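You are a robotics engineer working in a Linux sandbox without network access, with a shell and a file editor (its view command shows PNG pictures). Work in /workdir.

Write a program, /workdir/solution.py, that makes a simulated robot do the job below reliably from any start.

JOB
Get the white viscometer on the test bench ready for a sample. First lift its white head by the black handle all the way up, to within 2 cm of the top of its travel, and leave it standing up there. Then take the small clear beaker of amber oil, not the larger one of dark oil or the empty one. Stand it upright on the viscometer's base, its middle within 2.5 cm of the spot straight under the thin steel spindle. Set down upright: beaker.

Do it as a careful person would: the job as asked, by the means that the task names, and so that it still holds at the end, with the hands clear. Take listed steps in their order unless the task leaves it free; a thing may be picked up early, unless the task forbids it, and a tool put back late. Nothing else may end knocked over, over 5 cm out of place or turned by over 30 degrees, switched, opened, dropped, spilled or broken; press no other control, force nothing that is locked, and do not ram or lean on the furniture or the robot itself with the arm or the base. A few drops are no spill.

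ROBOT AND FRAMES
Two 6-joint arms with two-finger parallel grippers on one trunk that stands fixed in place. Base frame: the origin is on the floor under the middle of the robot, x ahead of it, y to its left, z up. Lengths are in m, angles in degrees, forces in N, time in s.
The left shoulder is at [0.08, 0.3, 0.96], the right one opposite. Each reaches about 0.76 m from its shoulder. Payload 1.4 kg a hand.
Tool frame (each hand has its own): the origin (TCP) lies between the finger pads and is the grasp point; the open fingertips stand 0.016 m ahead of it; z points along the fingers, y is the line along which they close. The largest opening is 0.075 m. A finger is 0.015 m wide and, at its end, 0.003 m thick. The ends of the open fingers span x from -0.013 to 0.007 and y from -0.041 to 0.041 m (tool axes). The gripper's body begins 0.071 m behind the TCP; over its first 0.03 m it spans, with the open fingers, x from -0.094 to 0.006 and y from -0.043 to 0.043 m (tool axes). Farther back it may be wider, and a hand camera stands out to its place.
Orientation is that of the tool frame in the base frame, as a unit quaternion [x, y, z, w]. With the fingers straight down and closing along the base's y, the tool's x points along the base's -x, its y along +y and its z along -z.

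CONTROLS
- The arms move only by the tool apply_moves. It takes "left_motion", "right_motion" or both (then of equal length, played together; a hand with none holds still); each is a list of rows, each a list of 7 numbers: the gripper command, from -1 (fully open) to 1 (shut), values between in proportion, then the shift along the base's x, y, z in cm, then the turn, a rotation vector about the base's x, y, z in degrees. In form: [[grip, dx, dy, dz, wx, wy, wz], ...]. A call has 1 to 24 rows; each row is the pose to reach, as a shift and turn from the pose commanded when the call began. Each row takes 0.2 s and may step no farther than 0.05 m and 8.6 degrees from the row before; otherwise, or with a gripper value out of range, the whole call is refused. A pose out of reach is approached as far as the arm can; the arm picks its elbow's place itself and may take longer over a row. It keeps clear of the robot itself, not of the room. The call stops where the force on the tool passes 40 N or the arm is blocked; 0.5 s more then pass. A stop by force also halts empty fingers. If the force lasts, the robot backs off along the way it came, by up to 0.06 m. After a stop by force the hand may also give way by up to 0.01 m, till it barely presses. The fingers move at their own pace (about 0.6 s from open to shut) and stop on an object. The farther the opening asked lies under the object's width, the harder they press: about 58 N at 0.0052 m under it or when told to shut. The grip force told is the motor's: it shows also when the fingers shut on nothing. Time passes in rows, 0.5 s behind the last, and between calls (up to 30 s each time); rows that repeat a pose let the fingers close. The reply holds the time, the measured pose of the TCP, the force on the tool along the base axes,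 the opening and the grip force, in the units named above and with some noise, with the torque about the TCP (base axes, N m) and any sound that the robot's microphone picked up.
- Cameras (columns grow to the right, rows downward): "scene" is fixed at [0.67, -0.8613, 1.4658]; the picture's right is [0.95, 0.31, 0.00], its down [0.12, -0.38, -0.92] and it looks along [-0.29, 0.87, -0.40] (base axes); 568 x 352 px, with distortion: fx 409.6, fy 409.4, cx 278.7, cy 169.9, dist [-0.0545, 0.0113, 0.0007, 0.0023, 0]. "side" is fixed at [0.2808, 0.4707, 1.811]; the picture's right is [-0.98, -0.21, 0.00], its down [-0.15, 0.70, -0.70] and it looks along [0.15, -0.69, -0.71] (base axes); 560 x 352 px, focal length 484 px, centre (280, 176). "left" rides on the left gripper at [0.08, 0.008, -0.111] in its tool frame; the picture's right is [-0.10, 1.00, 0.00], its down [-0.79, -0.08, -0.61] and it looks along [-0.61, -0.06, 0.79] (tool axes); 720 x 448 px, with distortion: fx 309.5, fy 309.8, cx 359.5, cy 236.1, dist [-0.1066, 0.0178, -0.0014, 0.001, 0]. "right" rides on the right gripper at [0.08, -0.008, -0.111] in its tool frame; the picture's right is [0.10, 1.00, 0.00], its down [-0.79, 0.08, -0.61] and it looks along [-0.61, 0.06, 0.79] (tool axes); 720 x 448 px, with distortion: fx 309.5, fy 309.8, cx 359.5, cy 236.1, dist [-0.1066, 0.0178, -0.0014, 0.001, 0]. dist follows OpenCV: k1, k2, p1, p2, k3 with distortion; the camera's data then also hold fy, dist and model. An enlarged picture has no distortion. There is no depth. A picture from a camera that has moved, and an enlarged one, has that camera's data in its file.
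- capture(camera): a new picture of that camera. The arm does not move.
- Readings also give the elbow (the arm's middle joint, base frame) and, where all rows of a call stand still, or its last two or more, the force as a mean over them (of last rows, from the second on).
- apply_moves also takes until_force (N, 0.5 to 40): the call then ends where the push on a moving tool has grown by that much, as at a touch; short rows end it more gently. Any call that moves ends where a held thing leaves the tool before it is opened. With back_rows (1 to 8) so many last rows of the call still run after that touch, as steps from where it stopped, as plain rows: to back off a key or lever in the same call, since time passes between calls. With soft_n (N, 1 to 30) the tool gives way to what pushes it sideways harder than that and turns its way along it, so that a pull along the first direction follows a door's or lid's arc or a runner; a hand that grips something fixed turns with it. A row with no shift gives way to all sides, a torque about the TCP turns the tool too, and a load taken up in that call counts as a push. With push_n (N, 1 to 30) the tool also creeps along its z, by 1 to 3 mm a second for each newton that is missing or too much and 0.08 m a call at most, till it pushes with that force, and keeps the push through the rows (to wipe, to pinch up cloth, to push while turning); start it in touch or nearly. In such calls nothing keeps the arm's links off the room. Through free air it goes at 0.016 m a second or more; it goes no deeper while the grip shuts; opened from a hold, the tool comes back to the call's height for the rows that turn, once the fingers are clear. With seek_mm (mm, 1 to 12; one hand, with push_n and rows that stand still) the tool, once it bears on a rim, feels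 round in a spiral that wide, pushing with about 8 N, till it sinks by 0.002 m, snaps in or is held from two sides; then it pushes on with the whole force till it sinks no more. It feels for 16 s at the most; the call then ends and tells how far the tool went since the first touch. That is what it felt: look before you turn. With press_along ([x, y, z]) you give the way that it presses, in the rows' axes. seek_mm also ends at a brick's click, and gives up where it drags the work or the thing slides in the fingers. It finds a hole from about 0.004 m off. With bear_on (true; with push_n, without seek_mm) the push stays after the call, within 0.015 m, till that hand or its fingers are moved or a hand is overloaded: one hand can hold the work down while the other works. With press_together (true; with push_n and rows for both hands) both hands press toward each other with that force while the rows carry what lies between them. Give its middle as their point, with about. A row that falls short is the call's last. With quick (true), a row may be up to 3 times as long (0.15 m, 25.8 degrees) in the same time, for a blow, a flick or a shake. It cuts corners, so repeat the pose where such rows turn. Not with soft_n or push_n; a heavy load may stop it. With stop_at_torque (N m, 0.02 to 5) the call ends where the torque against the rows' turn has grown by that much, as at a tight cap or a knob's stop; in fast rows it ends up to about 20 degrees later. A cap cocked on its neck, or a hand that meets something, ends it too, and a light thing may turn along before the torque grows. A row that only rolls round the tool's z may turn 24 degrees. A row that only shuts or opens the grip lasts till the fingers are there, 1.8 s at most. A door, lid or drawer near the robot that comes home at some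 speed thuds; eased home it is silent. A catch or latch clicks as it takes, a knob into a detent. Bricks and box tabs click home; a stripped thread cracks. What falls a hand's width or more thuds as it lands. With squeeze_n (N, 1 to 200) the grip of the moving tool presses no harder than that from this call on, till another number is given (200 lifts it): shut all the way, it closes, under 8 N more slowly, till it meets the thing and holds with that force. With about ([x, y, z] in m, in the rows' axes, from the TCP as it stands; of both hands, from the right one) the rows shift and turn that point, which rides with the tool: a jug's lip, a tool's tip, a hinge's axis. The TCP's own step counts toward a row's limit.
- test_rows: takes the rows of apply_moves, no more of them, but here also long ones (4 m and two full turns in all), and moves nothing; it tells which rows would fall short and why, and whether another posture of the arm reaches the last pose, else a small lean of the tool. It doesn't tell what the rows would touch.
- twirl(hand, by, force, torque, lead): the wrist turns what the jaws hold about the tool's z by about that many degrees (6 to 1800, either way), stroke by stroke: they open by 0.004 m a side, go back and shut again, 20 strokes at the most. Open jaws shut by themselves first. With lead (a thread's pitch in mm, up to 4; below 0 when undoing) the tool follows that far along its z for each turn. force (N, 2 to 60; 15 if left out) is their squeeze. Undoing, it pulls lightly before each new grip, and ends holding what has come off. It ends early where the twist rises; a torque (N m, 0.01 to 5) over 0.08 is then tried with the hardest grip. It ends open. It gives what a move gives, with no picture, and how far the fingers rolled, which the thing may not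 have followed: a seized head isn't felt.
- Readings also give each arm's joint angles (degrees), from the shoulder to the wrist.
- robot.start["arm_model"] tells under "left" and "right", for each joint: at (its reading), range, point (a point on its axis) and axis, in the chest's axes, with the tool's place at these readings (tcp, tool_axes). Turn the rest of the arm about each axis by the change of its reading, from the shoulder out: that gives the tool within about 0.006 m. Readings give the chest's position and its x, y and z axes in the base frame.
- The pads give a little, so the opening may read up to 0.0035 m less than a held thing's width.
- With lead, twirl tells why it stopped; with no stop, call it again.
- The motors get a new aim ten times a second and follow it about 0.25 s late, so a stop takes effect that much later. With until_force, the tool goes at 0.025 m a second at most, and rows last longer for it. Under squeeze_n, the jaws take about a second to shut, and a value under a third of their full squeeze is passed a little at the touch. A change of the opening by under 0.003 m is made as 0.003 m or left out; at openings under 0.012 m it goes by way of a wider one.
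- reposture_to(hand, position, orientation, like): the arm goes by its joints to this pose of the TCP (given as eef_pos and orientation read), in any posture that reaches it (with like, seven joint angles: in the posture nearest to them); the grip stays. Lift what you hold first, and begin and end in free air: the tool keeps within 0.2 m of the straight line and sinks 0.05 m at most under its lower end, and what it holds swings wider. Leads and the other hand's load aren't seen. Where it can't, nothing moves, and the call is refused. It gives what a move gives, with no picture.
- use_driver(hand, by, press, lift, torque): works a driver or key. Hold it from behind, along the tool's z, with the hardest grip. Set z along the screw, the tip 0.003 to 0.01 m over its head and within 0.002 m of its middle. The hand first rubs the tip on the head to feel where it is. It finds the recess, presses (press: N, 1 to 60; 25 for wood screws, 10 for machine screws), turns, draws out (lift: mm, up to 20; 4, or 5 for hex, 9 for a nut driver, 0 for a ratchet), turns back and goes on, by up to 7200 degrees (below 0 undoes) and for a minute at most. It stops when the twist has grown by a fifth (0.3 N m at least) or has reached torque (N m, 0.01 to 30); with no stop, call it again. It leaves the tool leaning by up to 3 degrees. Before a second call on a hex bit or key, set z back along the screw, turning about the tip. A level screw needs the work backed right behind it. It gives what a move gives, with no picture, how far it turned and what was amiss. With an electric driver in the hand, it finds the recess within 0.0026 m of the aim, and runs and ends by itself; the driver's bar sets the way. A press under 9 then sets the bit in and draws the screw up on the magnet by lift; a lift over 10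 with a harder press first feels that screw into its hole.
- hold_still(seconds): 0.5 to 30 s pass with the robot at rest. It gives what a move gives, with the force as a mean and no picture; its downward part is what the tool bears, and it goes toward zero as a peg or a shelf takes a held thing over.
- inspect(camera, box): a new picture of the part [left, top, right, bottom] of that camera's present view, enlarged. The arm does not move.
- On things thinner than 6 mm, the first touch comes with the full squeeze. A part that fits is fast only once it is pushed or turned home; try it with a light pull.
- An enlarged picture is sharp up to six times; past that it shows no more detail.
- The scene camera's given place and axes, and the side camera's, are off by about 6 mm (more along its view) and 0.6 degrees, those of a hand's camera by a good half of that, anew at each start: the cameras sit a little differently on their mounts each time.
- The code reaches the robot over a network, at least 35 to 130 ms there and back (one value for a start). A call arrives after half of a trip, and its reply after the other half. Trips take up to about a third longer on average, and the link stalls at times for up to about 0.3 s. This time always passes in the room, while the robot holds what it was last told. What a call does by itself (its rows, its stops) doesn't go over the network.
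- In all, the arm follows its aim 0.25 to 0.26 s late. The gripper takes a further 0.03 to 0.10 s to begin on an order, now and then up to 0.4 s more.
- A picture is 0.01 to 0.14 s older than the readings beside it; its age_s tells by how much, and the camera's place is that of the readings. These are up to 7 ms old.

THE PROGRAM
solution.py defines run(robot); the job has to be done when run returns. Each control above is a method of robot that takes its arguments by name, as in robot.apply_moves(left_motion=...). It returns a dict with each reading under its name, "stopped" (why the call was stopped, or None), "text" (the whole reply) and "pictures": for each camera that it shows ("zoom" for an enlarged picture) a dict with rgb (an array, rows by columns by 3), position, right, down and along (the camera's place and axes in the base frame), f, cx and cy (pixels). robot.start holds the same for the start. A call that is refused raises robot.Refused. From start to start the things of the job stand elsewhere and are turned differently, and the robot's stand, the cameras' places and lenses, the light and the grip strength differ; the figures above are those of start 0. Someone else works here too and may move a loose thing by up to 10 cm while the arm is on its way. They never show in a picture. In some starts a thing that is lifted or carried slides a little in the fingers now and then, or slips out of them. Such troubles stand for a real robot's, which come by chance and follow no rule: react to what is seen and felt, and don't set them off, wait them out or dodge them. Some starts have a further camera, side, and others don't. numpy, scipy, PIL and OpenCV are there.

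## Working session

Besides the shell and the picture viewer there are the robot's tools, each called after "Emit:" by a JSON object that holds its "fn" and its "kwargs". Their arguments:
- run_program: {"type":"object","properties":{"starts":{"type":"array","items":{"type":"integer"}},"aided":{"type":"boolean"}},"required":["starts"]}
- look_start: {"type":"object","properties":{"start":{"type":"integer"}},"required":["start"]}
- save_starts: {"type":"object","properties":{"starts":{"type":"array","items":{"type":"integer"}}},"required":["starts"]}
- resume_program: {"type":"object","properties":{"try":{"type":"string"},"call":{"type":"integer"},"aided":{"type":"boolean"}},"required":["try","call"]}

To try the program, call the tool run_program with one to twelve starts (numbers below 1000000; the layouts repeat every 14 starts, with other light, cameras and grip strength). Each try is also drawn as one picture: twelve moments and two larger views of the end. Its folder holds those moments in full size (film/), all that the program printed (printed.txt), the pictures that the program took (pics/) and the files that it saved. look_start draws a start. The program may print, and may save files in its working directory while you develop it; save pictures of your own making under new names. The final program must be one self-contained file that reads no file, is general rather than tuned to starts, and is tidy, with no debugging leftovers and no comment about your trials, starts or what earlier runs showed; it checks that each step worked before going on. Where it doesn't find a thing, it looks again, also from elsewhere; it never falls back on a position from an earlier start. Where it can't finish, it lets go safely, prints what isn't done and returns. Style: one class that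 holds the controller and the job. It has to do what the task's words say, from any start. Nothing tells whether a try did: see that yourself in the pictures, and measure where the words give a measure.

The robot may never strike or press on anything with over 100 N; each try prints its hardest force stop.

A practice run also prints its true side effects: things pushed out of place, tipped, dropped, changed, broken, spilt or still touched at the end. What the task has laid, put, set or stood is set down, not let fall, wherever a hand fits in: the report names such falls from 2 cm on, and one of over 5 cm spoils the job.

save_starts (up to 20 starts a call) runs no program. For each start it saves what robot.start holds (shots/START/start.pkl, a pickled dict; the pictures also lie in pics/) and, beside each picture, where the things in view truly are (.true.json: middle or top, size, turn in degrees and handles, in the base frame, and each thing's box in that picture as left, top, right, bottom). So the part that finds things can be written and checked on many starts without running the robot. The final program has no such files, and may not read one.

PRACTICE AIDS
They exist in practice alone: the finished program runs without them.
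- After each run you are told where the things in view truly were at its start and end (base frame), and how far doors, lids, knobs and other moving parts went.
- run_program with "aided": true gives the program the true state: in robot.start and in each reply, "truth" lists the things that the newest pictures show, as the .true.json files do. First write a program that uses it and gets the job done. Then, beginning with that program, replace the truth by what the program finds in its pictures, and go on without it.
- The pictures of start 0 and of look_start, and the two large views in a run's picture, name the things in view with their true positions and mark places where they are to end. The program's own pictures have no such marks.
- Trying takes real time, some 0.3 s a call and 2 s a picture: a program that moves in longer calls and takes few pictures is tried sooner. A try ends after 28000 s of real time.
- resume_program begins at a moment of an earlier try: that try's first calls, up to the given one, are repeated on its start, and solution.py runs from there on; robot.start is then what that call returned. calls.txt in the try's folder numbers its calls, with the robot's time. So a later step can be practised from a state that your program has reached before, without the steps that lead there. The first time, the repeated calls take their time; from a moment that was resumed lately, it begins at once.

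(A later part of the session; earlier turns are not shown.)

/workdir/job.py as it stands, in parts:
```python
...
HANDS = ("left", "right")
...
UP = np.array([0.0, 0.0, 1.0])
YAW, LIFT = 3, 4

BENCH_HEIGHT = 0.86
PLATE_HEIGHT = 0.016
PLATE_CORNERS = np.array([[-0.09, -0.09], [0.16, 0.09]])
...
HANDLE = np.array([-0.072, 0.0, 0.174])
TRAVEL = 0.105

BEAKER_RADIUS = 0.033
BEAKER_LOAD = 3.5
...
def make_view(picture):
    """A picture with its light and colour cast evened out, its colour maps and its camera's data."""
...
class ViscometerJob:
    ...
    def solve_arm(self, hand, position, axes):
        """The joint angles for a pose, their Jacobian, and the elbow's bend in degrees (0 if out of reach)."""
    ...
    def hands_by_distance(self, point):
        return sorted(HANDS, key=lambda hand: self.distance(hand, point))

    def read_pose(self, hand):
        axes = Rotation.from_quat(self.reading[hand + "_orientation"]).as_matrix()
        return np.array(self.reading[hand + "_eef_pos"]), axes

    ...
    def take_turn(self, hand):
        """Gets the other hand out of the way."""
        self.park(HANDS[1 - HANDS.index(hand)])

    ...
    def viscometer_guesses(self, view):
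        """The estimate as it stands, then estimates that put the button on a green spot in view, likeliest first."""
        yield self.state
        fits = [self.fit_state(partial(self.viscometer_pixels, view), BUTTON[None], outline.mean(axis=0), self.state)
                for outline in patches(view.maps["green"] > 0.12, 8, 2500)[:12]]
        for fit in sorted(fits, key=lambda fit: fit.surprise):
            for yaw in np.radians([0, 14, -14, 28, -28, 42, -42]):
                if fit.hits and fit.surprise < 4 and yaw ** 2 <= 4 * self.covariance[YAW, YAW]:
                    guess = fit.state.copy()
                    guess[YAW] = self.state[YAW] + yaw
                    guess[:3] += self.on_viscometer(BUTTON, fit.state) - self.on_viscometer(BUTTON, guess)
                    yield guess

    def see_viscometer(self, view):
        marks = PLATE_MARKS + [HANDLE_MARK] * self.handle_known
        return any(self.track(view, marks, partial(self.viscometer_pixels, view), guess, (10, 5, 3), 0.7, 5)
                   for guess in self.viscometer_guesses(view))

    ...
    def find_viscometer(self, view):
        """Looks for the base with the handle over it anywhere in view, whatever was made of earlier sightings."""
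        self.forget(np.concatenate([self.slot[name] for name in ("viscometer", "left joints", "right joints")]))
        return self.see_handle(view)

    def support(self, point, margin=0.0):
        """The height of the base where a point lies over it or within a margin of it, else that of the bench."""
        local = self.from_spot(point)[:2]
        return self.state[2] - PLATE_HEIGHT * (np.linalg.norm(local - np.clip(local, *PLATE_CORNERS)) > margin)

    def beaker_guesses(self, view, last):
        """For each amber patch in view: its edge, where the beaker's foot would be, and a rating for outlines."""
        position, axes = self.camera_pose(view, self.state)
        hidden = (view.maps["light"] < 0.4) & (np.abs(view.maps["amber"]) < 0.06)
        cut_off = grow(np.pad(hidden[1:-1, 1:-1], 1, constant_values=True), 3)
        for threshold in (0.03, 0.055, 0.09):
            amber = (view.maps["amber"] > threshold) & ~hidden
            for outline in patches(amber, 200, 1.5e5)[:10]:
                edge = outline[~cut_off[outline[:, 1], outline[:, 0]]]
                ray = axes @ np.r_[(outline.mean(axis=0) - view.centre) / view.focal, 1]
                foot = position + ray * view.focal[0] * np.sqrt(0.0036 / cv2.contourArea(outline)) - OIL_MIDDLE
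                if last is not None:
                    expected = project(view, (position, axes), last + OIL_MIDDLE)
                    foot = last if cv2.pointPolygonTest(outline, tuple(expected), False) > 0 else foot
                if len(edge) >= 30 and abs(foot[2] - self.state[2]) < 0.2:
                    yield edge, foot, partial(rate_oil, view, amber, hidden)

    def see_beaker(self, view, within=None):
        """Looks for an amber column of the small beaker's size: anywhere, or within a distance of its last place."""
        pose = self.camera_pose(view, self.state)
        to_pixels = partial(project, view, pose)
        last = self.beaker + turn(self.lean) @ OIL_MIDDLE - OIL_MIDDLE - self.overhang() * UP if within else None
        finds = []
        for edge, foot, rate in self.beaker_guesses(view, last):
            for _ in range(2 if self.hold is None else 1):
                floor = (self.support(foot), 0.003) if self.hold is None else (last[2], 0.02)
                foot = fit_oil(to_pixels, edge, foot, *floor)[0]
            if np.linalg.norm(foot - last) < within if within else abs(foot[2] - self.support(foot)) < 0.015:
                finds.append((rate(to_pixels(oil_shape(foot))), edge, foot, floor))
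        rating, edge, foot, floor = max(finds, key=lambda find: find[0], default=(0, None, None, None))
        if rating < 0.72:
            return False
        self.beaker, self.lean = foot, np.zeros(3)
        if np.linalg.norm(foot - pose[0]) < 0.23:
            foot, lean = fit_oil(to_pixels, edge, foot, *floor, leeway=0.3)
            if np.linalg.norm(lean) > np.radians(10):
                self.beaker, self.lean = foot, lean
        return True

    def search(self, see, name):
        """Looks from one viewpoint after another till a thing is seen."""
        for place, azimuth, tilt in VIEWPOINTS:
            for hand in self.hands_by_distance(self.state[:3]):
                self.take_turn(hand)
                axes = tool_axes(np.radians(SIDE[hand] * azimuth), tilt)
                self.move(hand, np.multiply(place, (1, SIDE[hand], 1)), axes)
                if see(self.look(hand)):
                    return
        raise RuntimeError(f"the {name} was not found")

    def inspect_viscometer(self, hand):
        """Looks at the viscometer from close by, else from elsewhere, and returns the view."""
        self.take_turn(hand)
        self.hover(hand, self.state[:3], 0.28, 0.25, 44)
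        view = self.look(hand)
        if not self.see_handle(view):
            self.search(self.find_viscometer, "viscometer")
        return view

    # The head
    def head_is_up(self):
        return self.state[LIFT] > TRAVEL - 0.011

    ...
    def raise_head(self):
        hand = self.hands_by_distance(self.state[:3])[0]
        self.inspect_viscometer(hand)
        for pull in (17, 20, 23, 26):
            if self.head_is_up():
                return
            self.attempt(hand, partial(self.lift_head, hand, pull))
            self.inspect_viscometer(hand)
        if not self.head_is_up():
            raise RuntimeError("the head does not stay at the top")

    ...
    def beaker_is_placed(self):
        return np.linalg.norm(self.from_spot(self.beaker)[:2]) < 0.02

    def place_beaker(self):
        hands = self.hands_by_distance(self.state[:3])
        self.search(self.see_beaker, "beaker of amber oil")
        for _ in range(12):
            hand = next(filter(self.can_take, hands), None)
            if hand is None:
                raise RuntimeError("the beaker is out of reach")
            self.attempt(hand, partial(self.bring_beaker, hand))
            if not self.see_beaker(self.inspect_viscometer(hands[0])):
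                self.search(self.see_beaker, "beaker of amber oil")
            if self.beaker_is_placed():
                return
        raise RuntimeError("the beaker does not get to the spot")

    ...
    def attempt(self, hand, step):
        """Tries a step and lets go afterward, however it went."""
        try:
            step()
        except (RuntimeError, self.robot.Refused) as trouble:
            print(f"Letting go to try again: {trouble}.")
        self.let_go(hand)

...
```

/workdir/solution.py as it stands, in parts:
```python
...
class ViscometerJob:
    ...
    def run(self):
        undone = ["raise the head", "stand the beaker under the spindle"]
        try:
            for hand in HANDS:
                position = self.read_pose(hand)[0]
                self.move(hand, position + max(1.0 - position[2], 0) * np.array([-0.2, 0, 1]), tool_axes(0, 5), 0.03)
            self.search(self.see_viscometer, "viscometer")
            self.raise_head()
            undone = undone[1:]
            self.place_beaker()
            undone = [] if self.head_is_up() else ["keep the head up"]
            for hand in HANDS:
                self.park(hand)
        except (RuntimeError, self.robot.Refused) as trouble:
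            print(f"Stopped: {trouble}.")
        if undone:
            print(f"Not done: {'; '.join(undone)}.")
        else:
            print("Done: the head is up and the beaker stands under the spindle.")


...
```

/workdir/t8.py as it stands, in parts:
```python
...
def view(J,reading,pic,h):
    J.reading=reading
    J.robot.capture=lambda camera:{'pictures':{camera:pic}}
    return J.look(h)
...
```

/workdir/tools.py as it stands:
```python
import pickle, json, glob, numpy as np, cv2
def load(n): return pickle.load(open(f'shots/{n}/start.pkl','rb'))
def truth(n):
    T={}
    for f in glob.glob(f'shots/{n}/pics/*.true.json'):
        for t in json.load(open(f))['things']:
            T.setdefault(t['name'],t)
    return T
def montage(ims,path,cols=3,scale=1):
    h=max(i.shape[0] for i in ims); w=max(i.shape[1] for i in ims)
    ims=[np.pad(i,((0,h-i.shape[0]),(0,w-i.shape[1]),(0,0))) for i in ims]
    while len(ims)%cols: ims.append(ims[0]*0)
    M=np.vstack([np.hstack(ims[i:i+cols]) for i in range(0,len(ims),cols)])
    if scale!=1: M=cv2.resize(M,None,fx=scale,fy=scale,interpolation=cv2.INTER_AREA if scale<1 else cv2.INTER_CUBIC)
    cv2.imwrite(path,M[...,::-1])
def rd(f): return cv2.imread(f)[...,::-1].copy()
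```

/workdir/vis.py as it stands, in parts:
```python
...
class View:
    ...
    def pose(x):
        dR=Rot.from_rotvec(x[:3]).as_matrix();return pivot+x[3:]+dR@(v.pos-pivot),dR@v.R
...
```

```bash
cd /workdir && cat > t24.py <<'E'
import pickle,json,glob,os,sys,time,numpy as np,cv2
from multiprocessing import Pool
from job import *
cv2.setNumThreads(1)
class R: pass
def truth(n):
    for f in glob.glob(f'shots/{n%14}/pics/*.true.json'):
        d=json.load(open(f));d=d if isinstance(d,list) else d.get('things',d)
        for t in d:
            if t['name']=='viscometer pad': return np.array(t['top'])
def one(d):
    n=int(d.split('start')[1]);st=pickle.load(open(f'shots/{n%14}/start.pkl','rb'));T=truth(n);out=[]
    r=R();r.start=st;J0=ViscometerJob(r);mount={}
    for h in HANDS:
        p,A=J0.read_pose(h);v=make_view(st['pictures'][h]);mount[h]=((v.position-p)@A,A.T@v.axes)
    for k,f in enumerate(sorted(f for f in glob.glob(d+'/pics/*.png') if '/000_' not in f)):
        h=f[:-4].split('_')[-1];pic=json.load(open(f[:-4]+'.json'))
        if pic['position'][2]<1.1: continue
        pic['rgb']=cv2.imread(f)[...,::-1].copy();v=make_view(pic);J=ViscometerJob(r)
        A=v.axes@mount[h][1].T;p=v.position-A@mount[h][0]
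        v.hand,v.tool,v.jacobian=h,(p,A),J.solve_arm(h,p,A).jacobian
        t=time.process_time();ok=J.find_viscometer(v)
        moved=not np.allclose(J.state[:3],J.prior[:3])
        out.append((n,k,os.path.basename(f),bool(ok),moved,np.round((J.state[:3]-T)*1000).astype(int).tolist(),int(J.state[4]*1000),round(time.process_time()-t,1)))
    return out
if __name__=='__main__':
    ds=sorted(sum((glob.glob(f'runs/{a}_start*') for a in sys.argv[1:]),[]))
    res=sum(Pool(2).map(one,ds,1),[]);pickle.dump(res,open('t24.pkl','wb'))
    print('views',len(res),'found',sum(x[3] for x in res),'max s',max(x[7] for x in res))
    print('first views');[print(x) for x in res if x[1]==0]
    print('far off');[print(x) for x in res if x[4] and np.abs(x[5]).max()>35]
    print('odd lift');[print(x) for x in res if x[3] and 9<x[6]<96]
    print('2013');[print(x) for x in res if x[0]==2013]
E
time python3 t24.py 019 020
```

```text
views 174 found 106 max s 1.4
first views
(2000, 0, '006_right.png', True, True, [19, 7, 1], 0, 0.5)
(2001, 0, '006_left.png', True, True, [-25, -14, 4], 0, 0.5)
(2002, 0, '003_right.png', False, True, [-6, -3, 1], 0, 0.5)
(2003, 0, '006_left.png', True, True, [15, 15, 1], 0, 0.5)
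(2004, 0, '003_left.png', False, True, [17, 18, 4], 0, 0.6)
(2005, 0, '006_left.png', False, True, [-3, -5, 1], 0, 0.4)
(2006, 0, '006_left.png', True, True, [0, -3, -2], 0, 0.5)
(2007, 0, '006_left.png', True, True, [-1, -6, 4], 0, 0.4)
(2008, 0, '006_left.png', True, True, [21, 9, 3], 0, 0.5)
(2009, 0, '006_right.png', False, True, [9, 5, 1], 0, 0.5)
(2010, 0, '006_left.png', True, True, [5, -3, -1], 1, 0.5)
(2011, 0, '006_left.png', True, True, [5, 2, 1], 0, 0.3)
(2012, 0, '006_right.png', True, True, [-18, 15, 2], -1, 0.5)
(2013, 0, '006_left.png', True, True, [-5, -1, 0], 0, 0.5)
(3001, 0, '006_left.png', True, True, [1, -9, 1], 0, 0.3)
(3002, 0, '006_left.png', True, True, [22, 9, -1], 0, 0.5)
(3003, 0, '006_left.png', True, True, [-2, -28, 1], 0, 0.5)
(3004, 0, '006_left.png', True, True, [7, 1, 1], 0, 0.6)
(3005, 0, '006_left.png', True, True, [15, 2, 1], 0, 0.5)
(3006, 0, '006_left.png', False, False, [-140, 50, 0], 0, 0.9)
(3007, 0, '006_left.png', True, True, [-15, -5, 4], 0, 0.5)
(3008, 0, '006_left.png', False, True, [-7, -18, 0], 0, 0.4)
(3009, 0, '006_left.png', True, True, [-22, -17, 2], -1, 0.4)
(3010, 0, '003_right.png', False, True, [-15, -6, 0], 0, 0.4)
far off
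(2006, 5, '030_right.png', False, True, [-6, 38, 0], 0, 0.5)
(2010, 5, '029_right.png', False, True, [-4, -42, 2], 0, 0.5)
(2013, 6, '027_right.png', False, True, [36, 7, -2], 0, 0.2)
(3004, 5, '030_right.png', False, True, [-1, -37, 1], 0, 0.5)
odd lift
2013
(2013, 0, '006_left.png', True, True, [-5, -1, 0], 0, 0.5)
(2013, 1, '010_right.png', False, False, [-40, -50, 0], 0, 0.5)
(2013, 2, '012_right.png', True, True, [-3, -10, 0], 0, 0.4)
(2013, 3, '016_left.png', True, True, [-6, 2, 1], 0, 0.4)
(2013, 4, '020_right.png', False, True, [-5, -3, -1], 0, 0.5)
(2013, 5, '023_left.png', True, True, [-8, -1, 1], 0, 0.4)
(2013, 6, '027_right.png', False, True, [36, 7, -2], 0, 0.2)
(2013, 7, '030_left.png', False, True, [-5, 2, 2], 0, 0.5)
(2013, 8, '034_right.png', False, False, [-40, -50, 0], 0, 0.3)
(2013, 9, '038_left.png', False, False, [-40, -50, 0], 0, 0.1)
(2013, 10, '042_right.png', False, True, [4, -11, 0], 0, 0.5)
(2013, 11, '046_left.png', True, True, [3, 12, 3], -1, 0.3)
(2013, 12, '049_right.png', False, True, [9, -3, -3], 0, 0.3)
(2013, 13, '053_left.png', True, True, [-9, 5, 0], 0, 0.3)
real	0m47.764s
user	1m31.566s
sys	0m0.292s
```

```bash
cd /workdir && python3 - <<'E'
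s=open('job.py').read()
def rep(a,b):
    global s
    assert s.count(a)==1,a
    s=s.replace(a,b)
rep('''            self.search(self.find_viscometer, "viscometer")
            self.raise_head()
''','''            self.search(self.see_viscometer, "viscometer")
            self.raise_head()
''')
rep('''        for fit in sorted(fits, key=lambda fit: fit.surprise):
            for yaw in np.radians([0, 14, -14, 28, -28, 42, -42]):
                if fit.hits and fit.surprise < 4 and yaw ** 2 <= 4 * self.covariance[YAW, YAW]:
''','''        for fit in sorted(fits, key=lambda fit: fit.surprise):
            if not fit.hits or fit.surprise > 4 or np.linalg.norm(fit.state[:3] - view.position) > SIGHT_RANGE:
                continue
            for yaw in np.radians([0, 14, -14, 28, -28, 42, -42]):
                if yaw ** 2 <= 4 * self.covariance[YAW, YAW]:
''')
rep('''TRAVEL = 0.105
''','''TRAVEL = 0.105
SIGHT_RANGE = 1.0
''')
rep('''        """Looks at the viscometer from close by, else from elsewhere, and returns the view."""''',
    '''        """Looks at the viscometer from close by, else searches for it afresh, and returns the close view."""''')
open('job.py','w').write(s)
E
awk 'length>120' job.py; cp t24.pkl t24a.pkl; python3 t24.py 019 020 | head -1; python3 - <<'E'
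import pickle
a=pickle.load(open('/workdir/t24a.pkl','rb'));b=pickle.load(open('/workdir/t24.pkl','rb'))
print('changed:',[(x,y) for x,y in zip(a,b) if x[3:6]!=y[3:6]]); print('base found',sum(x[4] for x in b),'of',len(b))
E
python3 t24.py 011 012 013 017 018 | grep -A12 -E "^views|^far off" | grep -v "_left.png', True\|_right.png', True" | head -40
cat > force2.py <<'E'
def TEST(J,R):
    f=J.raise_head
    def g():
        J.state[:2]+=[-.03,-.30 if J.state[1]>0 else .30]
        f()
    J.raise_head=g
E
cat job.py dbg.py force2.py > solution.py
```

```text
views 174 found 106 max s 0.9
changed: []
base found 160 of 174
views 193 found 120 max s 1.0
first views
(0, 0, '003_left.png', False, True, [-7, -16, 2], 0, 0.7)
(12, 0, '006_left.png', False, False, [-140, -50, 0], 0, 0.4)
(9, 0, '006_right.png', False, True, [1, 17, 1], 0, 0.4)
(4, 0, '006_right.png', False, False, [-140, 50, 0], 0, 1.0)
(9, 0, '006_right.png', False, True, [2, 16, 1], 0, 0.4)
(100, 0, '003_left.png', False, False, [10, 200, 0], 0, 0.3)
--
far off
odd lift
2013
```

Emit:
{"fn": "run_program", "kwargs": {"starts": [2013,2002,2009], "aided": false}}

```text
start 2013: the program ran to its end; ended at 54 s after 34 calls; force stops 0; side effects: none; picture: runs/022_start2013/film.png
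truly, at the start (base frame, m): viscometer head middle [0.673, 0.05, 1.05], slid to 0.105 (shut 0.0, open 0.105); fresh oil beaker middle [0.463, 0.312, 0.905], turned -112.0 degrees; viscometer pad top [0.64, 0.05, 0.876], turned 90.0 degrees; particle counter door middle [0.541, -0.328, 1.004], turned to 0.0 degrees (shut 0.0, open 110.0); empty beaker middle [0.46, -0.058, 0.905], turned -90.0 degrees; aluminium test block middle [0.518, -0.507, 0.676], turned -85.0 degrees; switches drawer middle [0.58, -0.155, 0.682], slid to 0.0 (shut 0.0, open 0.384); stirring rod middle [0.45, -0.65, 0.864], turned -90.0 degrees; viscometer button middle [0.61, -0.015, 0.884], slid to -0.0 (shut 0.0, open 0.005); viscometer spindle middle [0.64, 0.05, 0.919], turned to 0.0 degrees (shut 0.0, open 360.0); sipper probe middle [0.64, -0.325, 1.17], slid to 0.0 (shut 0.0, open 0.155); spring cartridge middle [0.46, 0.72, 0.887], turned -90.0 degrees; red cartridge plunger middle [0.46, 0.72, 0.931], slid to -0.0 (shut 0.0, open 0.026)
truly, at the end (base frame, m): viscometer head middle [0.673, 0.05, 1.155], slid to 0.0 (shut 0.0, open 0.105); fresh oil beaker middle [0.463, 0.312, 0.905], turned -112.0 degrees; viscometer pad top [0.64, 0.05, 0.876], turned 90.0 degrees; particle counter door middle [0.541, -0.328, 1.004], turned to 0.0 degrees (shut 0.0, open 110.0); empty beaker middle [0.46, -0.058, 0.905], turned -90.0 degrees; particle counter button middle [0.541, -0.512, 0.97], slid to -0.0 (shut 0.0, open 0.005); viscometer spindle middle [0.64, 0.05, 1.024], turned to 0.0 degrees (shut 0.0, open 360.0); sipper probe middle [0.64, -0.325, 1.17], slid to 0.0 (shut 0.0, open 0.155); viscometer button middle [0.61, -0.015, 0.884], slid to -0.0 (shut 0.0, open 0.005);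 stirring rod middle [0.45, -0.65, 0.864], turned -90.0 degrees
truly, parts that move: viscometer head slides from 0 (shut) to 105 (open) mm: 105 at the start, 0 to 105 on the way, 0 at the end; particle counter door turns from 0 (shut) to 110 (open) degrees: 0 at the start, 0 to 0 on the way, 0 at the end; switches drawer slides from 0 (shut) to 384 (open) mm: 0 at the start, 0 to 0 on the way, 0 at the end; viscometer button slides from 0 (shut) to 5 (open) mm: -0 at the start, -0 to -0 on the way, -0 at the end; viscometer spindle turns from 0 (shut) to 360 (open) degrees: 0 at the start, 0 to 0 on the way, 0 at the end; sipper probe slides from 0 (shut) to 155 (open) mm: 0 at the start, 0 to 0 on the way, 0 at the end; red cartridge plunger slides from 0 (shut) to 26 (open) mm: -0 at the start, -0 to -0 on the way, -0 at the end; particle counter button slides from 0 (shut) to 5 (open) mm: -0 at the start, -0 to -0 on the way, -0 at the end
Letting go to try again: the beaker is not where it was.
Stopped: the beaker is out of reach.
Not done: stand the beaker under the spindle.

start 2002: the program ran to its end; ended at 100 s after 71 calls; force stops 0; side effects: none; picture: runs/022_start2002/film.png
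truly, at the start (base frame, m): viscometer head middle [0.623, -0.2, 1.05], slid to 0.105 (shut 0.0, open 0.105); fresh oil beaker middle [0.502, -0.032, 0.905], turned -28.0 degrees; viscometer pad top [0.59, -0.2, 0.876], turned 90.0 degrees; red cartridge plunger middle [0.41, 0.47, 0.931], slid to -0.0 (shut 0.0, open 0.026); empty beaker middle [0.41, -0.331, 0.905], turned -90.0 degrees; spring cartridge middle [0.41, 0.47, 0.887], turned -90.0 degrees; particle counter door middle [0.491, -0.578, 1.004], turned to 0.0 degrees (shut 0.0, open 110.0); green cartridge plunger middle [0.41, 0.57, 0.931], slid to -0.0 (shut 0.0, open 0.026); spring cartridge middle [0.41, 0.57, 0.887], turned -90.0 degrees; spring tester crosshead middle [0.61, 0.5, 1.041], slid to 0.0 (shut 0.0, open 0.06); bench scale tare button middle [0.604, 0.145, 0.879], slid to -0.0 (shut 0.0, open 0.002); sipper probe middle [0.59, -0.575, 1.17], slid to 0.0 (shut 0.0, open 0.155); viscometer button middle [0.56, -0.265, 0.884], slid to -0.0 (shut 0.0, open 0.005); particle counter button middle [0.491, -0.762, 0.97], slid to -0.0 (shut 0.0, open 0.005); spring tester handwheel middle [0.645, 0.495, 1.155], turned to 0.0 degrees (shut 0.0, open 1080.0); bench scale middle [0.69, 0.2, 0.869], turned -90.0 degrees
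truly, at the end (base frame, m): viscometer head middle [0.623, -0.2, 1.155], slid to 0.0 (shut 0.0, open 0.105); fresh oil beaker middle [0.594, -0.203, 0.921], turned -57.0 degrees; viscometer pad top [0.59, -0.2, 0.876], turned 90.0 degrees; empty beaker middle [0.41, -0.331, 0.905], turned -90.0 degrees; red cartridge plunger middle [0.41, 0.47, 0.931], slid to -0.0 (shut 0.0, open 0.026); viscometer spindle middle [0.59, -0.2, 1.024], turned to 0.0 degrees (shut 0.0, open 360.0); particle counter door middle [0.491, -0.578, 1.004], turned to 0.0 degrees (shut 0.0, open 110.0); viscometer button middle [0.56, -0.265, 0.884], slid to -0.0 (shut 0.0, open 0.005); spring tester crosshead middle [0.61, 0.5, 1.041], slid to 0.0 (shut 0.0, open 0.06); sipper probe middle [0.59, -0.575, 1.17], slid to 0.0 (shut 0.0, open 0.155); spring tester handwheel middle [0.645, 0.495, 1.155], turned to 0.0 degrees (shut 0.0, open 1080.0)
truly, parts that move: viscometer head slides from 0 (shut) to 105 (open) mm: 105 at the start, 0 to 105 on the way, 0 at the end; red cartridge plunger slides from 0 (shut) to 26 (open) mm: -0 at the start, -0 to -0 on the way, -0 at the end; particle counter door turns from 0 (shut) to 110 (open) degrees: 0 at the start, 0 to 0 on the way, 0 at the end; green cartridge plunger slides from 0 (shut) to 26 (open) mm: -0 at the start, -0 to -0 on the way, -0 at the end; spring tester crosshead slides from 0 (shut) to 60 (open) mm: 0 at the start, 0 to 0 on the way, 0 at the end; bench scale tare button slides from 0 (shut) to 2 (open) mm: -0 at the start, -0 to -0 on the way, -0 at the end; sipper probe slides from 0 (shut) to 155 (open) mm: 0 at the start, 0 to 0 on the way, 0 at the end; viscometer button slides from 0 (shut) to 5 (open) mm: -0 at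 the start, -0 to -0 on the way, -0 at the end
Done: the head is up and the beaker stands under the spindle.

start 2009: the program ran to its end; ended at 116 s after 70 calls; force stops 0; side effects: none; picture: runs/022_start2009/film.png
truly, at the start (base frame, m): viscometer head middle [0.773, -0.05, 1.05], slid to 0.105 (shut 0.0, open 0.105); fresh oil beaker middle [0.519, -0.016, 0.905], turned 135.0 degrees; viscometer pad top [0.74, -0.05, 0.876], turned 90.0 degrees; empty beaker middle [0.518, -0.23, 0.905], turned -90.0 degrees; bench scale tare button middle [0.754, 0.295, 0.879], slid to -0.0 (shut 0.0, open 0.002); spring cartridge middle [0.56, 0.62, 0.887], turned -90.0 degrees; red cartridge plunger middle [0.56, 0.62, 0.931], slid to -0.0 (shut 0.0, open 0.026); particle counter door middle [0.641, -0.428, 1.004], turned to 0.0 degrees (shut 0.0, open 110.0); pressure switch middle [0.637, -0.29, 0.668], turned -150.0 degrees; pressure switch middle [0.636, -0.221, 0.668], turned 148.0 degrees; switches drawer middle [0.68, -0.255, 0.682], slid to 0.0 (shut 0.0, open 0.384); viscometer button middle [0.71, -0.115, 0.884], slid to -0.0 (shut 0.0, open 0.005)
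truly, at the end (base frame, m): viscometer head middle [0.773, -0.05, 1.15], slid to 0.0053 (shut 0.0, open 0.105); fresh oil beaker middle [0.733, -0.056, 0.921], turned 120.0 degrees; viscometer pad top [0.74, -0.05, 0.876], turned 90.0 degrees; empty beaker middle [0.518, -0.23, 0.905], turned -90.0 degrees; particle counter door middle [0.641, -0.428, 1.004], turned to 0.0 degrees (shut 0.0, open 110.0)
truly, parts that move: viscometer head slides from 0 (shut) to 105 (open) mm: 105 at the start, 5.2 to 105 on the way, 5.3 at the end; bench scale tare button slides from 0 (shut) to 2 (open) mm: -0 at the start, -0 to -0 on the way, -0 at the end; red cartridge plunger slides from 0 (shut) to 26 (open) mm: -0 at the start, -0 to -0 on the way, -0 at the end; particle counter door turns from 0 (shut) to 110 (open) degrees: 0 at the start, 0 to 0 on the way, 0 at the end; switches drawer slides from 0 (shut) to 384 (open) mm: 0 at the start, 0 to 0 on the way, 0 at the end; viscometer button slides from 0 (shut) to 5 (open) mm: -0 at the start, -0 to -0 on the way, -0 at the end; viscometer spindle turns from 0 (shut) to 360 (open) degrees: 0 at the start, 0 to 0 on the way, 0 at the end; sipper probe slides from 0 (shut) to 155 (open) mm: 0 at the start, 0 to 0 on the way, 0 at the end
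Letting go to try again: stopped in row 19 (left hand): the arm was blocked (hand on something outside); the commanded pose is now the measured one.
Letting go to try again: the beaker is not where it was.
Done: the head is up and the beaker stands under the spindle.
```

```bash
cd /workdir && cp job.py solution.py; cut -c1-190 runs/022_start2013/trace.txt; echo; head -32 runs/022_start2009/trace.txt | cut -c1-190; python3 - <<'E'
import pickle
L=pickle.load(open('/workdir/runs/022_start2013/log.pkl','rb'))
print([(i,e[1]['camera']) for i,e in enumerate(L) if e[0]=='capture'])
E
```

```text
5 see_fingers  ('left', False, [0, 0, 0, 0, 0, 0]) 0.0s
5 see_viscometer True ('left', [634, 48, 876], 'yaw -0.8 lift -0', [0.0, 0.3, 0.5, 3.2, 0.2, -0.3]) 0.3s
8 see_fingers  ('right', False, [0, 0, 0, 0, 0, 0]) 0.0s
8 see_viscometer False ('right', [604, -252, 876], 'yaw -0.8 lift -0', [0.0, 0.0, 0.0, 0.0, 0.0, 0.0]) 0.2s
8 see_handle False ('right', [604, -252, 876], 'yaw -0.8 lift -0', [0.0, 0.0, 0.0, 0.0, 0.0, 0.0]) 0.2s
10 see_fingers  ('right', False, [0, 0, 0, 0, 0, 0]) 0.0s
10 see_viscometer True ('right', [636, 44, 875], 'yaw -0.5 lift -0', [-0.0, 0.1, 0.2, 1.4, 1.0, -1.0]) 0.3s
10 see_handle True ('right', [636, 43, 876], 'yaw -0.4 lift -0', [-0.0, 0.1, 0.2, 1.3, 1.1, -1.1]) 0.4s
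12 see_fingers  ('right', False, [0, 0, 0, 0, 0, 0]) 0.0s
12 see_viscometer True ('right', [629, 54, 880], 'yaw 0.9 lift -0', [-0.0, 0.1, 0.0, 1.3, -0.5, -2.6]) 0.1s
15 see_viscometer True ('right', [630, 52, 880], 'yaw 0.6 lift -0', [0.0, 0.2, -0.1, 1.4, -0.6, -2.3]) 0.1s
19 stroke  (103, 105, [-0.5, 0.7, 3.7], 0.0098) 0.0s
19 lift_head  ('right', 17) 0.4s
21 let_go  ('right',) 0.0s
23 see_fingers  ('right', True, [3, -2, -2, -3, 0, 3]) 0.0s
23 see_viscometer True ('right', [634, 54, 879], 'yaw 0.7 lift -0', [0.0, 0.4, -0.2, 1.2, -0.4, -2.2]) 0.1s
23 see_handle True ('right', [634, 54, 879], 'yaw 0.8 lift 103', [0.1, 0.3, -0.3, 1.2, -0.4, -2.4]) 0.1s
26 see_fingers  ('left', False, [1, 0, 0, 0, 0, 0]) 0.0s
26 see_beaker True ('left', [495, 297, 864], 'rel', [124, 219, -252], 'tilt 34.2', 'w', 0.075, 'lean 0') 0.6s
28 see_fingers  ('left', True, [2, -1, 1, -4, -3, -2]) 0.0s
28 see_viscometer True ('left', [633, 56, 879], 'yaw 1.0 lift 103', [0.1, 0.3, 0.3, 3.0, 0.4, 1.3]) 0.2s
28 see_beaker False ('left', [495, 297, 864], 'rel', [200, 1, -200], 'tilt 31.6', 'w', 0.075, 'lean 0') 0.7s
28 pick_up EXC RuntimeError('the beaker is not where it was')
30 let_go  ('left',) 0.0s
32 see_viscometer True ('left', [633, 57, 878], 'yaw 0.9 lift 103', [-0.6, 0.2, -0.1, 3.8, 0.5, 0.5]) 0.1s
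32 see_handle True ('left', [634, 57, 878], 'yaw 0.8 lift 104', [-0.2, 0.3, -0.2, 3.8, 1.0, 0.5]) 0.2s
32 see_beaker False ('left', [495, 297, 864], 'rel', [72, 158, -266], 'tilt 43.4', 'w', 0.075, 'lean 0') 0.3s
34 see_beaker True ('left', [459, -950, 861], 'rel', [715, -873, -262], 'tilt 36.2', 'w', 0.075, 'lean 0') 0.5s

5 see_fingers  ('right', False, [0, 0, 0, 0, 0, 0]) 0.0s
5 see_viscometer True ('right', [748, -43, 876], 'yaw 1.3 lift 0', [0.0, -0.2, -0.3, -1.8, 0.1, -0.2]) 0.4s
8 see_fingers  ('left', False, [0, 0, 0, 0, 0, 0]) 0.0s
8 see_viscometer False ('left', [718, 257, 876], 'yaw 1.3 lift 0', [-0.0, 0.0, -0.0, -0.0, 0.0, 0.0]) 0.4s
8 see_handle False ('left', [718, 257, 876], 'yaw 1.3 lift 0', [-0.0, 0.0, -0.0, -0.0, 0.0, 0.0]) 0.4s
10 see_fingers  ('left', False, [0, 0, 0, 0, 0, 0]) 0.0s
10 see_viscometer True ('left', [747, -81, 879], 'yaw -3.5 lift 0', [-0.0, -0.3, -0.4, -3.3, -2.0, 2.1]) 0.6s
10 see_handle True ('left', [747, -81, 879], 'yaw -3.5 lift -1', [-0.0, -0.3, -0.4, -3.3, -1.9, 2.1]) 0.7s
12 see_fingers  ('left', False, [-1, 0, -1, 0, -1, 0]) 0.0s
12 see_viscometer True ('left', [760, -55, 880], 'yaw -0.4 lift -0', [0.1, -0.1, -0.5, -3.4, -0.8, 4.2]) 0.4s
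16 see_viscometer True ('left', [762, -52, 879], 'yaw 0.1 lift -0', [0.2, -0.0, -0.5, -3.3, -0.6, 4.4]) 0.1s
21   ! stopped in row 19 (left hand): the arm was blocked (hand on something outside); the commanded pose is now the measured one []
21 stroke EXC RuntimeError('stopped in row 19 (left hand): the arm was blocked (hand on something outside); the commanded pose is now the measured one')
21 lift_head EXC RuntimeError('stopped in row 19 (left hand): the arm was blocked (hand on something outside); the commanded pose is now the measured one')
23 let_go  ('left',) 0.0s
25 see_fingers  ('left', True, [-2, 5, -1, 1, -5, -3]) 0.0s
25 see_viscometer True ('left', [761, -60, 876], 'yaw -0.4 lift -0', [0.1, 0.3, -0.1, -4.3, -0.8, 4.3]) 0.1s
25 see_handle True ('left', [761, -59, 876], 'yaw -0.4 lift 98', [0.1, 0.3, -0.1, -4.3, -0.8, 4.1]) 0.1s
28 see_fingers  ('right', True, [0, 1, -4, 1, -2, 2]) 0.0s
28 see_beaker True ('right', [494, -32, 858], 'rel', [258, 12, -259], 'tilt 34.2', 'w', 0.075, 'lean 0') 1.4s
30 see_viscometer True ('right', [758, -64, 876], 'yaw -0.9 lift 98', [-0.7, -0.0, -0.4, -2.0, 1.2, 1.3]) 0.4s
30 see_beaker False ('right', [494, -32, 858], 'rel', [179, 17, -222], 'tilt 38.5', 'w', 0.075, 'lean 0') 1.3s
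30 pick_up EXC RuntimeError('the beaker is not where it was')
32 let_go  ('right',) 0.0s
34 see_viscometer True ('right', [756, -66, 876], 'yaw -1.2 lift 98', [-0.8, -0.1, -0.4, -1.8, 0.9, 1.0]) 0.1s
34 see_handle True ('right', [756, -66, 876], 'yaw -1.2 lift 99', [-0.7, -0.1, -0.4, -1.8, 1.0, 1.1]) 0.2s
34 see_beaker False ('right', [494, -32, 858], 'rel', [48, 112, -273], 'tilt 44.1', 'w', 0.075, 'lean 0') 0.8s
36 see_beaker True ('right', [531, -29, 860], 'rel', [281, -1, -261], 'tilt 35.8', 'w', 0.075, 'lean 0') 1.4s
38 see_viscometer True ('right', [756, -67, 876], 'yaw -1.2 lift 99', [-0.8, -0.2, -0.4, -1.7, 1.1, 1.2]) 0.1s
38 see_beaker True ('right', [536, -28, 859], 'rel', [202, -2, -205], 'tilt 34.0', 'w', 0.075, 'lean 0') 1.3s
40 see_beaker True ('right', [537, -25, 859], 'rel', [119, 1, -130], 'tilt 60.6', 'w', 0.075, 'lean 0') 1.6s
42 see_beaker True ('right', [537, -24, 859], 'rel', [75, 1, -74], 'tilt 69.8', 'w', 0.075, 'lean 0') 1.0s
[(5, 'left'), (8, 'right'), (10, 'right'), (12, 'right'), (15, 'right'), (23, 'right'), (26, 'left'), (28, 'left'), (32, 'left'), (34, 'left')]
```

```bash
cd /workdir && cp job.py job_v3.py && python3 - <<'E'
s=open('job.py').read()
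def rep(a,b):
    global s
    assert s.count(a)==1,a
    s=s.replace(a,b)
rep('SIGHT_RANGE = 1.0\n','')
rep('''YAW, LIFT = 3, 4
''','''YAW, LIFT = 3, 4
# Farther from a camera than this, things are too small in its picture to be told apart.
SIGHT_RANGE = 0.9
''')
rep('''                if len(edge) >= 30 and abs(foot[2] - self.state[2]) < 0.2:
''','''                if len(edge) >= 30 and abs(foot[2] - self.state[2]) < 0.2:
''')
rep('''            if np.linalg.norm(foot - last) < within if within else abs(foot[2] - self.support(foot)) < 0.015:
                finds''','''            expected = np.linalg.norm(foot - last) < within if within else abs(foot[2] - self.support(foot)) < 0.015
            if expected and np.linalg.norm(foot - pose[0]) < SIGHT_RANGE:
                finds''')
rep('''    def search(self, see, name):''','''    def find_beaker(self, view):
        """Looks for the beaker within reach, once the viscometer's marks have told how the camera truly stands."""
        self.see_viscometer(view)
        return self.see_beaker(view) and (self.beaker_is_placed() or any(map(self.can_take, HANDS)))

    def search(self, see, name):''')
rep('''    def inspect_viscometer(self, hand):
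        """Looks at the viscometer from close by, else searches for it afresh, and returns the close view."""
        self.take_turn(hand)
''','''    def inspect_viscometer(self):
        """Looks at the viscometer from close by, else searches for it afresh, and returns the close view."""
        hand = self.hands_by_distance(self.state[:3])[0]
        self.take_turn(hand)
''')
rep('''        hand = self.hands_by_distance(self.state[:3])[0]
        self.inspect_viscometer(hand)
        for pull in (17, 20, 23, 26):
            if self.head_is_up():
                return
            self.attempt(hand, partial(self.lift_head, hand, pull))
            self.inspect_viscometer(hand)
''','''        self.inspect_viscometer()
        for pull in (17, 20, 23, 26):
            if self.head_is_up():
                return
            hand = self.hands_by_distance(self.state[:3])[0]
            self.attempt(hand, partial(self.lift_head, hand, pull))
            self.inspect_viscometer()
''')
rep('''        hands = self.hands_by_distance(self.state[:3])
        self.search(self.see_beaker, "beaker of amber oil")
        for _ in range(12):
            hand = next(filter(self.can_take, hands), None)
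''','''        self.search(self.find_beaker, "beaker of amber oil")
        for _ in range(12):
            hand = next(filter(self.can_take, self.hands_by_distance(self.state[:3])), None)
''')
rep('''            if not self.see_beaker(self.inspect_viscometer(hands[0])):
                self.search(self.see_beaker, "beaker of amber oil")
''','''            if not self.see_beaker(self.inspect_viscometer()):
                self.search(self.find_beaker, "beaker of amber oil")
''')
open('job.py','w').write(s)
E
awk 'length>120' job.py; python3 t24.py 019 020 | head -1; python3 - <<'E'
import pickle
a=pickle.load(open('/workdir/t24a.pkl','rb'));b=pickle.load(open('/workdir/t24.pkl','rb'))
print('changed:',[(x,y) for x,y in zip(a,b) if x[3:6]!=y[3:6]]); print('base found',sum(x[4] for x in b),'of',len(b))
E
cat > t25.py <<'E'
import pickle,json,glob,os,sys,time,numpy as np,cv2
from multiprocessing import Pool
from job import *
cv2.setNumThreads(1)
class R: pass
def truth(n,name):
    for f in glob.glob(f'shots/{n%14}/pics/*.true.json'):
        d=json.load(open(f));d=d if isinstance(d,list) else d.get('things',d)
        for t in d:
            if t['name']==name: return np.array(t.get('top') or t['centre'])
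def one(d):
    n=int(d.split('start')[1]);st=pickle.load(open(f'shots/{n%14}/start.pkl','rb'));T=truth(n,'viscometer pad');B=truth(n,'fresh oil beaker');out=[]
    r=R();r.start=st;J0=ViscometerJob(r);mount={}
    for h in HANDS:
        p,A=J0.read_pose(h);v=make_view(st['pictures'][h]);mount[h]=((v.position-p)@A,A.T@v.axes)
    for k,f in enumerate(sorted(f for f in glob.glob(d+'/pics/*.png') if '/000_' not in f)):
        h=f[:-4].split('_')[-1];pic=json.load(open(f[:-4]+'.json'))
        if pic['position'][2]<1.1: continue
        pic['rgb']=cv2.imread(f)[...,::-1].copy();v=make_view(pic);J=ViscometerJob(r)
        A=v.axes@mount[h][1].T;p=v.position-A@mount[h][0]
        v.hand,v.tool,v.jacobian=h,(p,A),J.solve_arm(h,p,A).jacobian
        J.state[:3]=T;J.covariance[:4,:4]=np.diag([.008,.008,.003,.02])**2
        t=time.process_time();ok=J.find_beaker(v)
        b=J.beaker
        out.append((n,k,d[5:8]+'/'+os.path.basename(f),bool(ok),None if b is None else b.round(3).tolist(),None if b is None or B is None else int(np.linalg.norm((b-B)[:2])*1000),None if b is None else int(np.linalg.norm((b-T)[:2])*1000),round(time.process_time()-t,1)))
    return out
if __name__=='__main__':
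    ds=sorted(sum((glob.glob(f'runs/{a}_start*') for a in sys.argv[1:]),[]))
    res=sum(Pool(2).map(one,ds,1),[]);pickle.dump(res,open('t25.pkl','wb'))
    print('views',len(res),'found',sum(x[3] for x in res),'max s',max(x[7] for x in res))
    print('first views missed');[print(x) for x in res if x[1]==0 and not x[3]]
    print('elsewhere');[print(x) for x in res if x[4] and (x[5] is None or x[5]>30) and x[6]>25]
    print('2013');[print(x) for x in res if x[0]==2013]
E
time python3 t25.py 019 020 022
```

```text
views 174 found 106 max s 0.9
changed: []
base found 160 of 174
views 202 found 169 max s 2.0
first views missed
elsewhere
(2009, 14, '019/059_right.png', True, [0.568, 0.017, 0.86], 59, 184, 1.2)
(2009, 15, '019/062_right.png', True, [0.566, 0.017, 0.859], 57, 186, 1.8)
(2013, 8, '020/034_right.png', True, [0.479, 0.343, 0.863], 34, 334, 1.1)
(3008, 16, '020/067_left.png', True, [0.684, 0.045, 0.874], 117, 55, 0.4)
(3008, 17, '020/069_left.png', True, [0.684, 0.044, 0.873], 116, 56, 0.4)
(3009, 15, '020/066_right.png', True, [0.542, 0.08, 0.86], 49, 237, 1.0)
(3009, 16, '020/068_right.png', True, [0.543, 0.082, 0.859], 48, 236, 1.4)
2013
(2013, 0, '020/006_left.png', True, [0.461, 0.312, 0.859], 2, 317, 1.0)
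(2013, 1, '020/010_right.png', False, None, None, None, 0.5)
(2013, 2, '020/012_right.png', True, [0.457, 0.302, 0.86], 11, 311, 1.2)
(2013, 3, '020/016_left.png', True, [0.461, 0.313, 0.859], 2, 318, 1.0)
(2013, 4, '020/020_right.png', True, [0.459, 0.306, 0.859], 7, 313, 0.7)
(2013, 5, '020/023_left.png', True, [0.461, 0.313, 0.859], 2, 318, 0.6)
(2013, 6, '020/027_right.png', True, [0.459, 0.299, 0.86], 13, 308, 0.6)
(2013, 7, '020/030_left.png', True, [0.458, 0.314, 0.86], 4, 320, 0.8)
(2013, 8, '020/034_right.png', True, [0.479, 0.343, 0.863], 34, 334, 1.1)
(2013, 9, '020/038_left.png', False, None, None, None, 0.3)
(2013, 10, '020/042_right.png', True, [0.458, 0.297, 0.862], 15, 307, 0.9)
(2013, 11, '020/046_left.png', True, [0.462, 0.314, 0.859], 2, 318, 0.7)
(2013, 12, '020/049_right.png', False, None, None, None, 0.7)
(2013, 13, '020/053_left.png', True, [0.458, 0.316, 0.86], 6, 321, 1.1)
(2013, 0, '022/006_left.png', True, [0.461, 0.313, 0.859], 1, 317, 0.9)
(2013, 1, '022/009_right.png', False, None, None, None, 0.4)
(2013, 2, '022/012_right.png', True, [0.457, 0.303, 0.86], 10, 312, 1.2)
(2013, 3, '022/015_right.png', False, None, None, None, 0.6)
(2013, 5, '022/029_right.png', True, [0.457, 0.305, 0.86], 8, 314, 0.9)
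(2013, 6, '022/032_left.png', True, [0.461, 0.312, 0.859], 2, 317, 1.0)
(2013, 7, '022/035_left.png', True, [0.459, 0.316, 0.859], 5, 321, 0.9)
(2013, 8, '022/040_left.png', False, None, None, None, 0.7)
(2013, 9, '022/042_left.png', False, None, None, None, 0.9)
real	1m44.361s
user	3m26.705s
sys	0m0.216s
```

```bash
cd /workdir && python3 -c "
from tools import *
import cv2
from job import make_view
import json
ims=[]
for n in ['032_left','042_left']:
    im=cv2.imread(f'runs/022_start2013/pics/{n}.png')[...,::-1].copy()
    p=json.load(open(f'runs/022_start2013/pics/{n}.json'));p['rgb']=im.copy();v=make_view(p);print(p['position'])
    cv2.putText(im,n,(5,20),0,.7,(255,0,0),2);ims.append(im)
    ims.append(np.repeat((np.clip(v.maps['amber']/.3*.8+.2,0,1)*255).astype(np.uint8)[...,None],3,2))
montage(ims,'pics/m.png',2,1)
"
```

```text
[0.1694, 0.2425, 1.1642]
[0.1863, 0.2318, 1.1656]
```

View /workdir/pics/m.png

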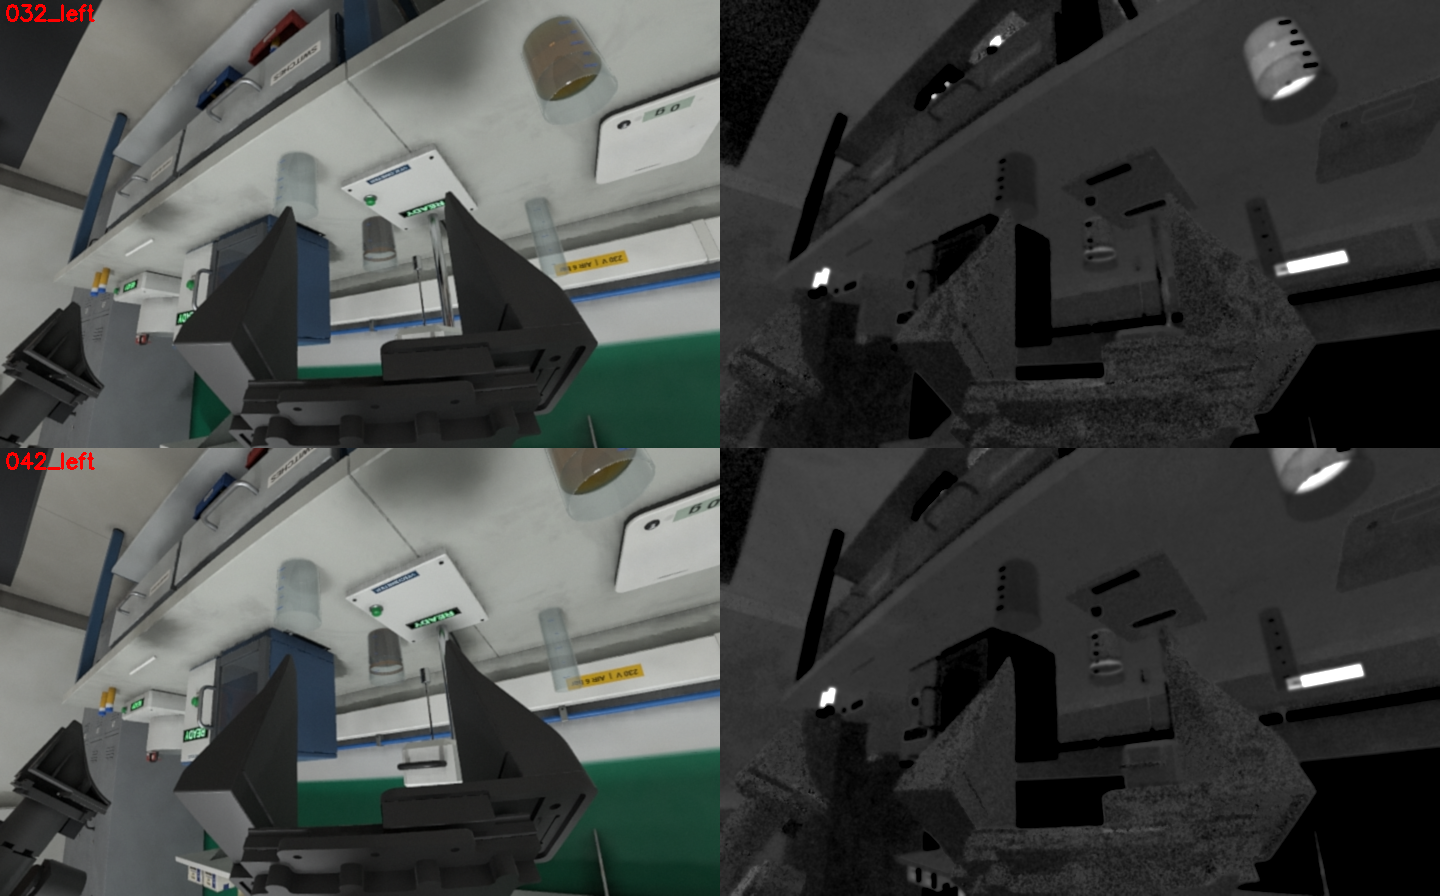

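```bash
cd /workdir && cat job.py dbg.py force2.py > solution.py && python3 -c "import ast;ast.parse(open('solution.py').read())"
```

```text
(no output)
```

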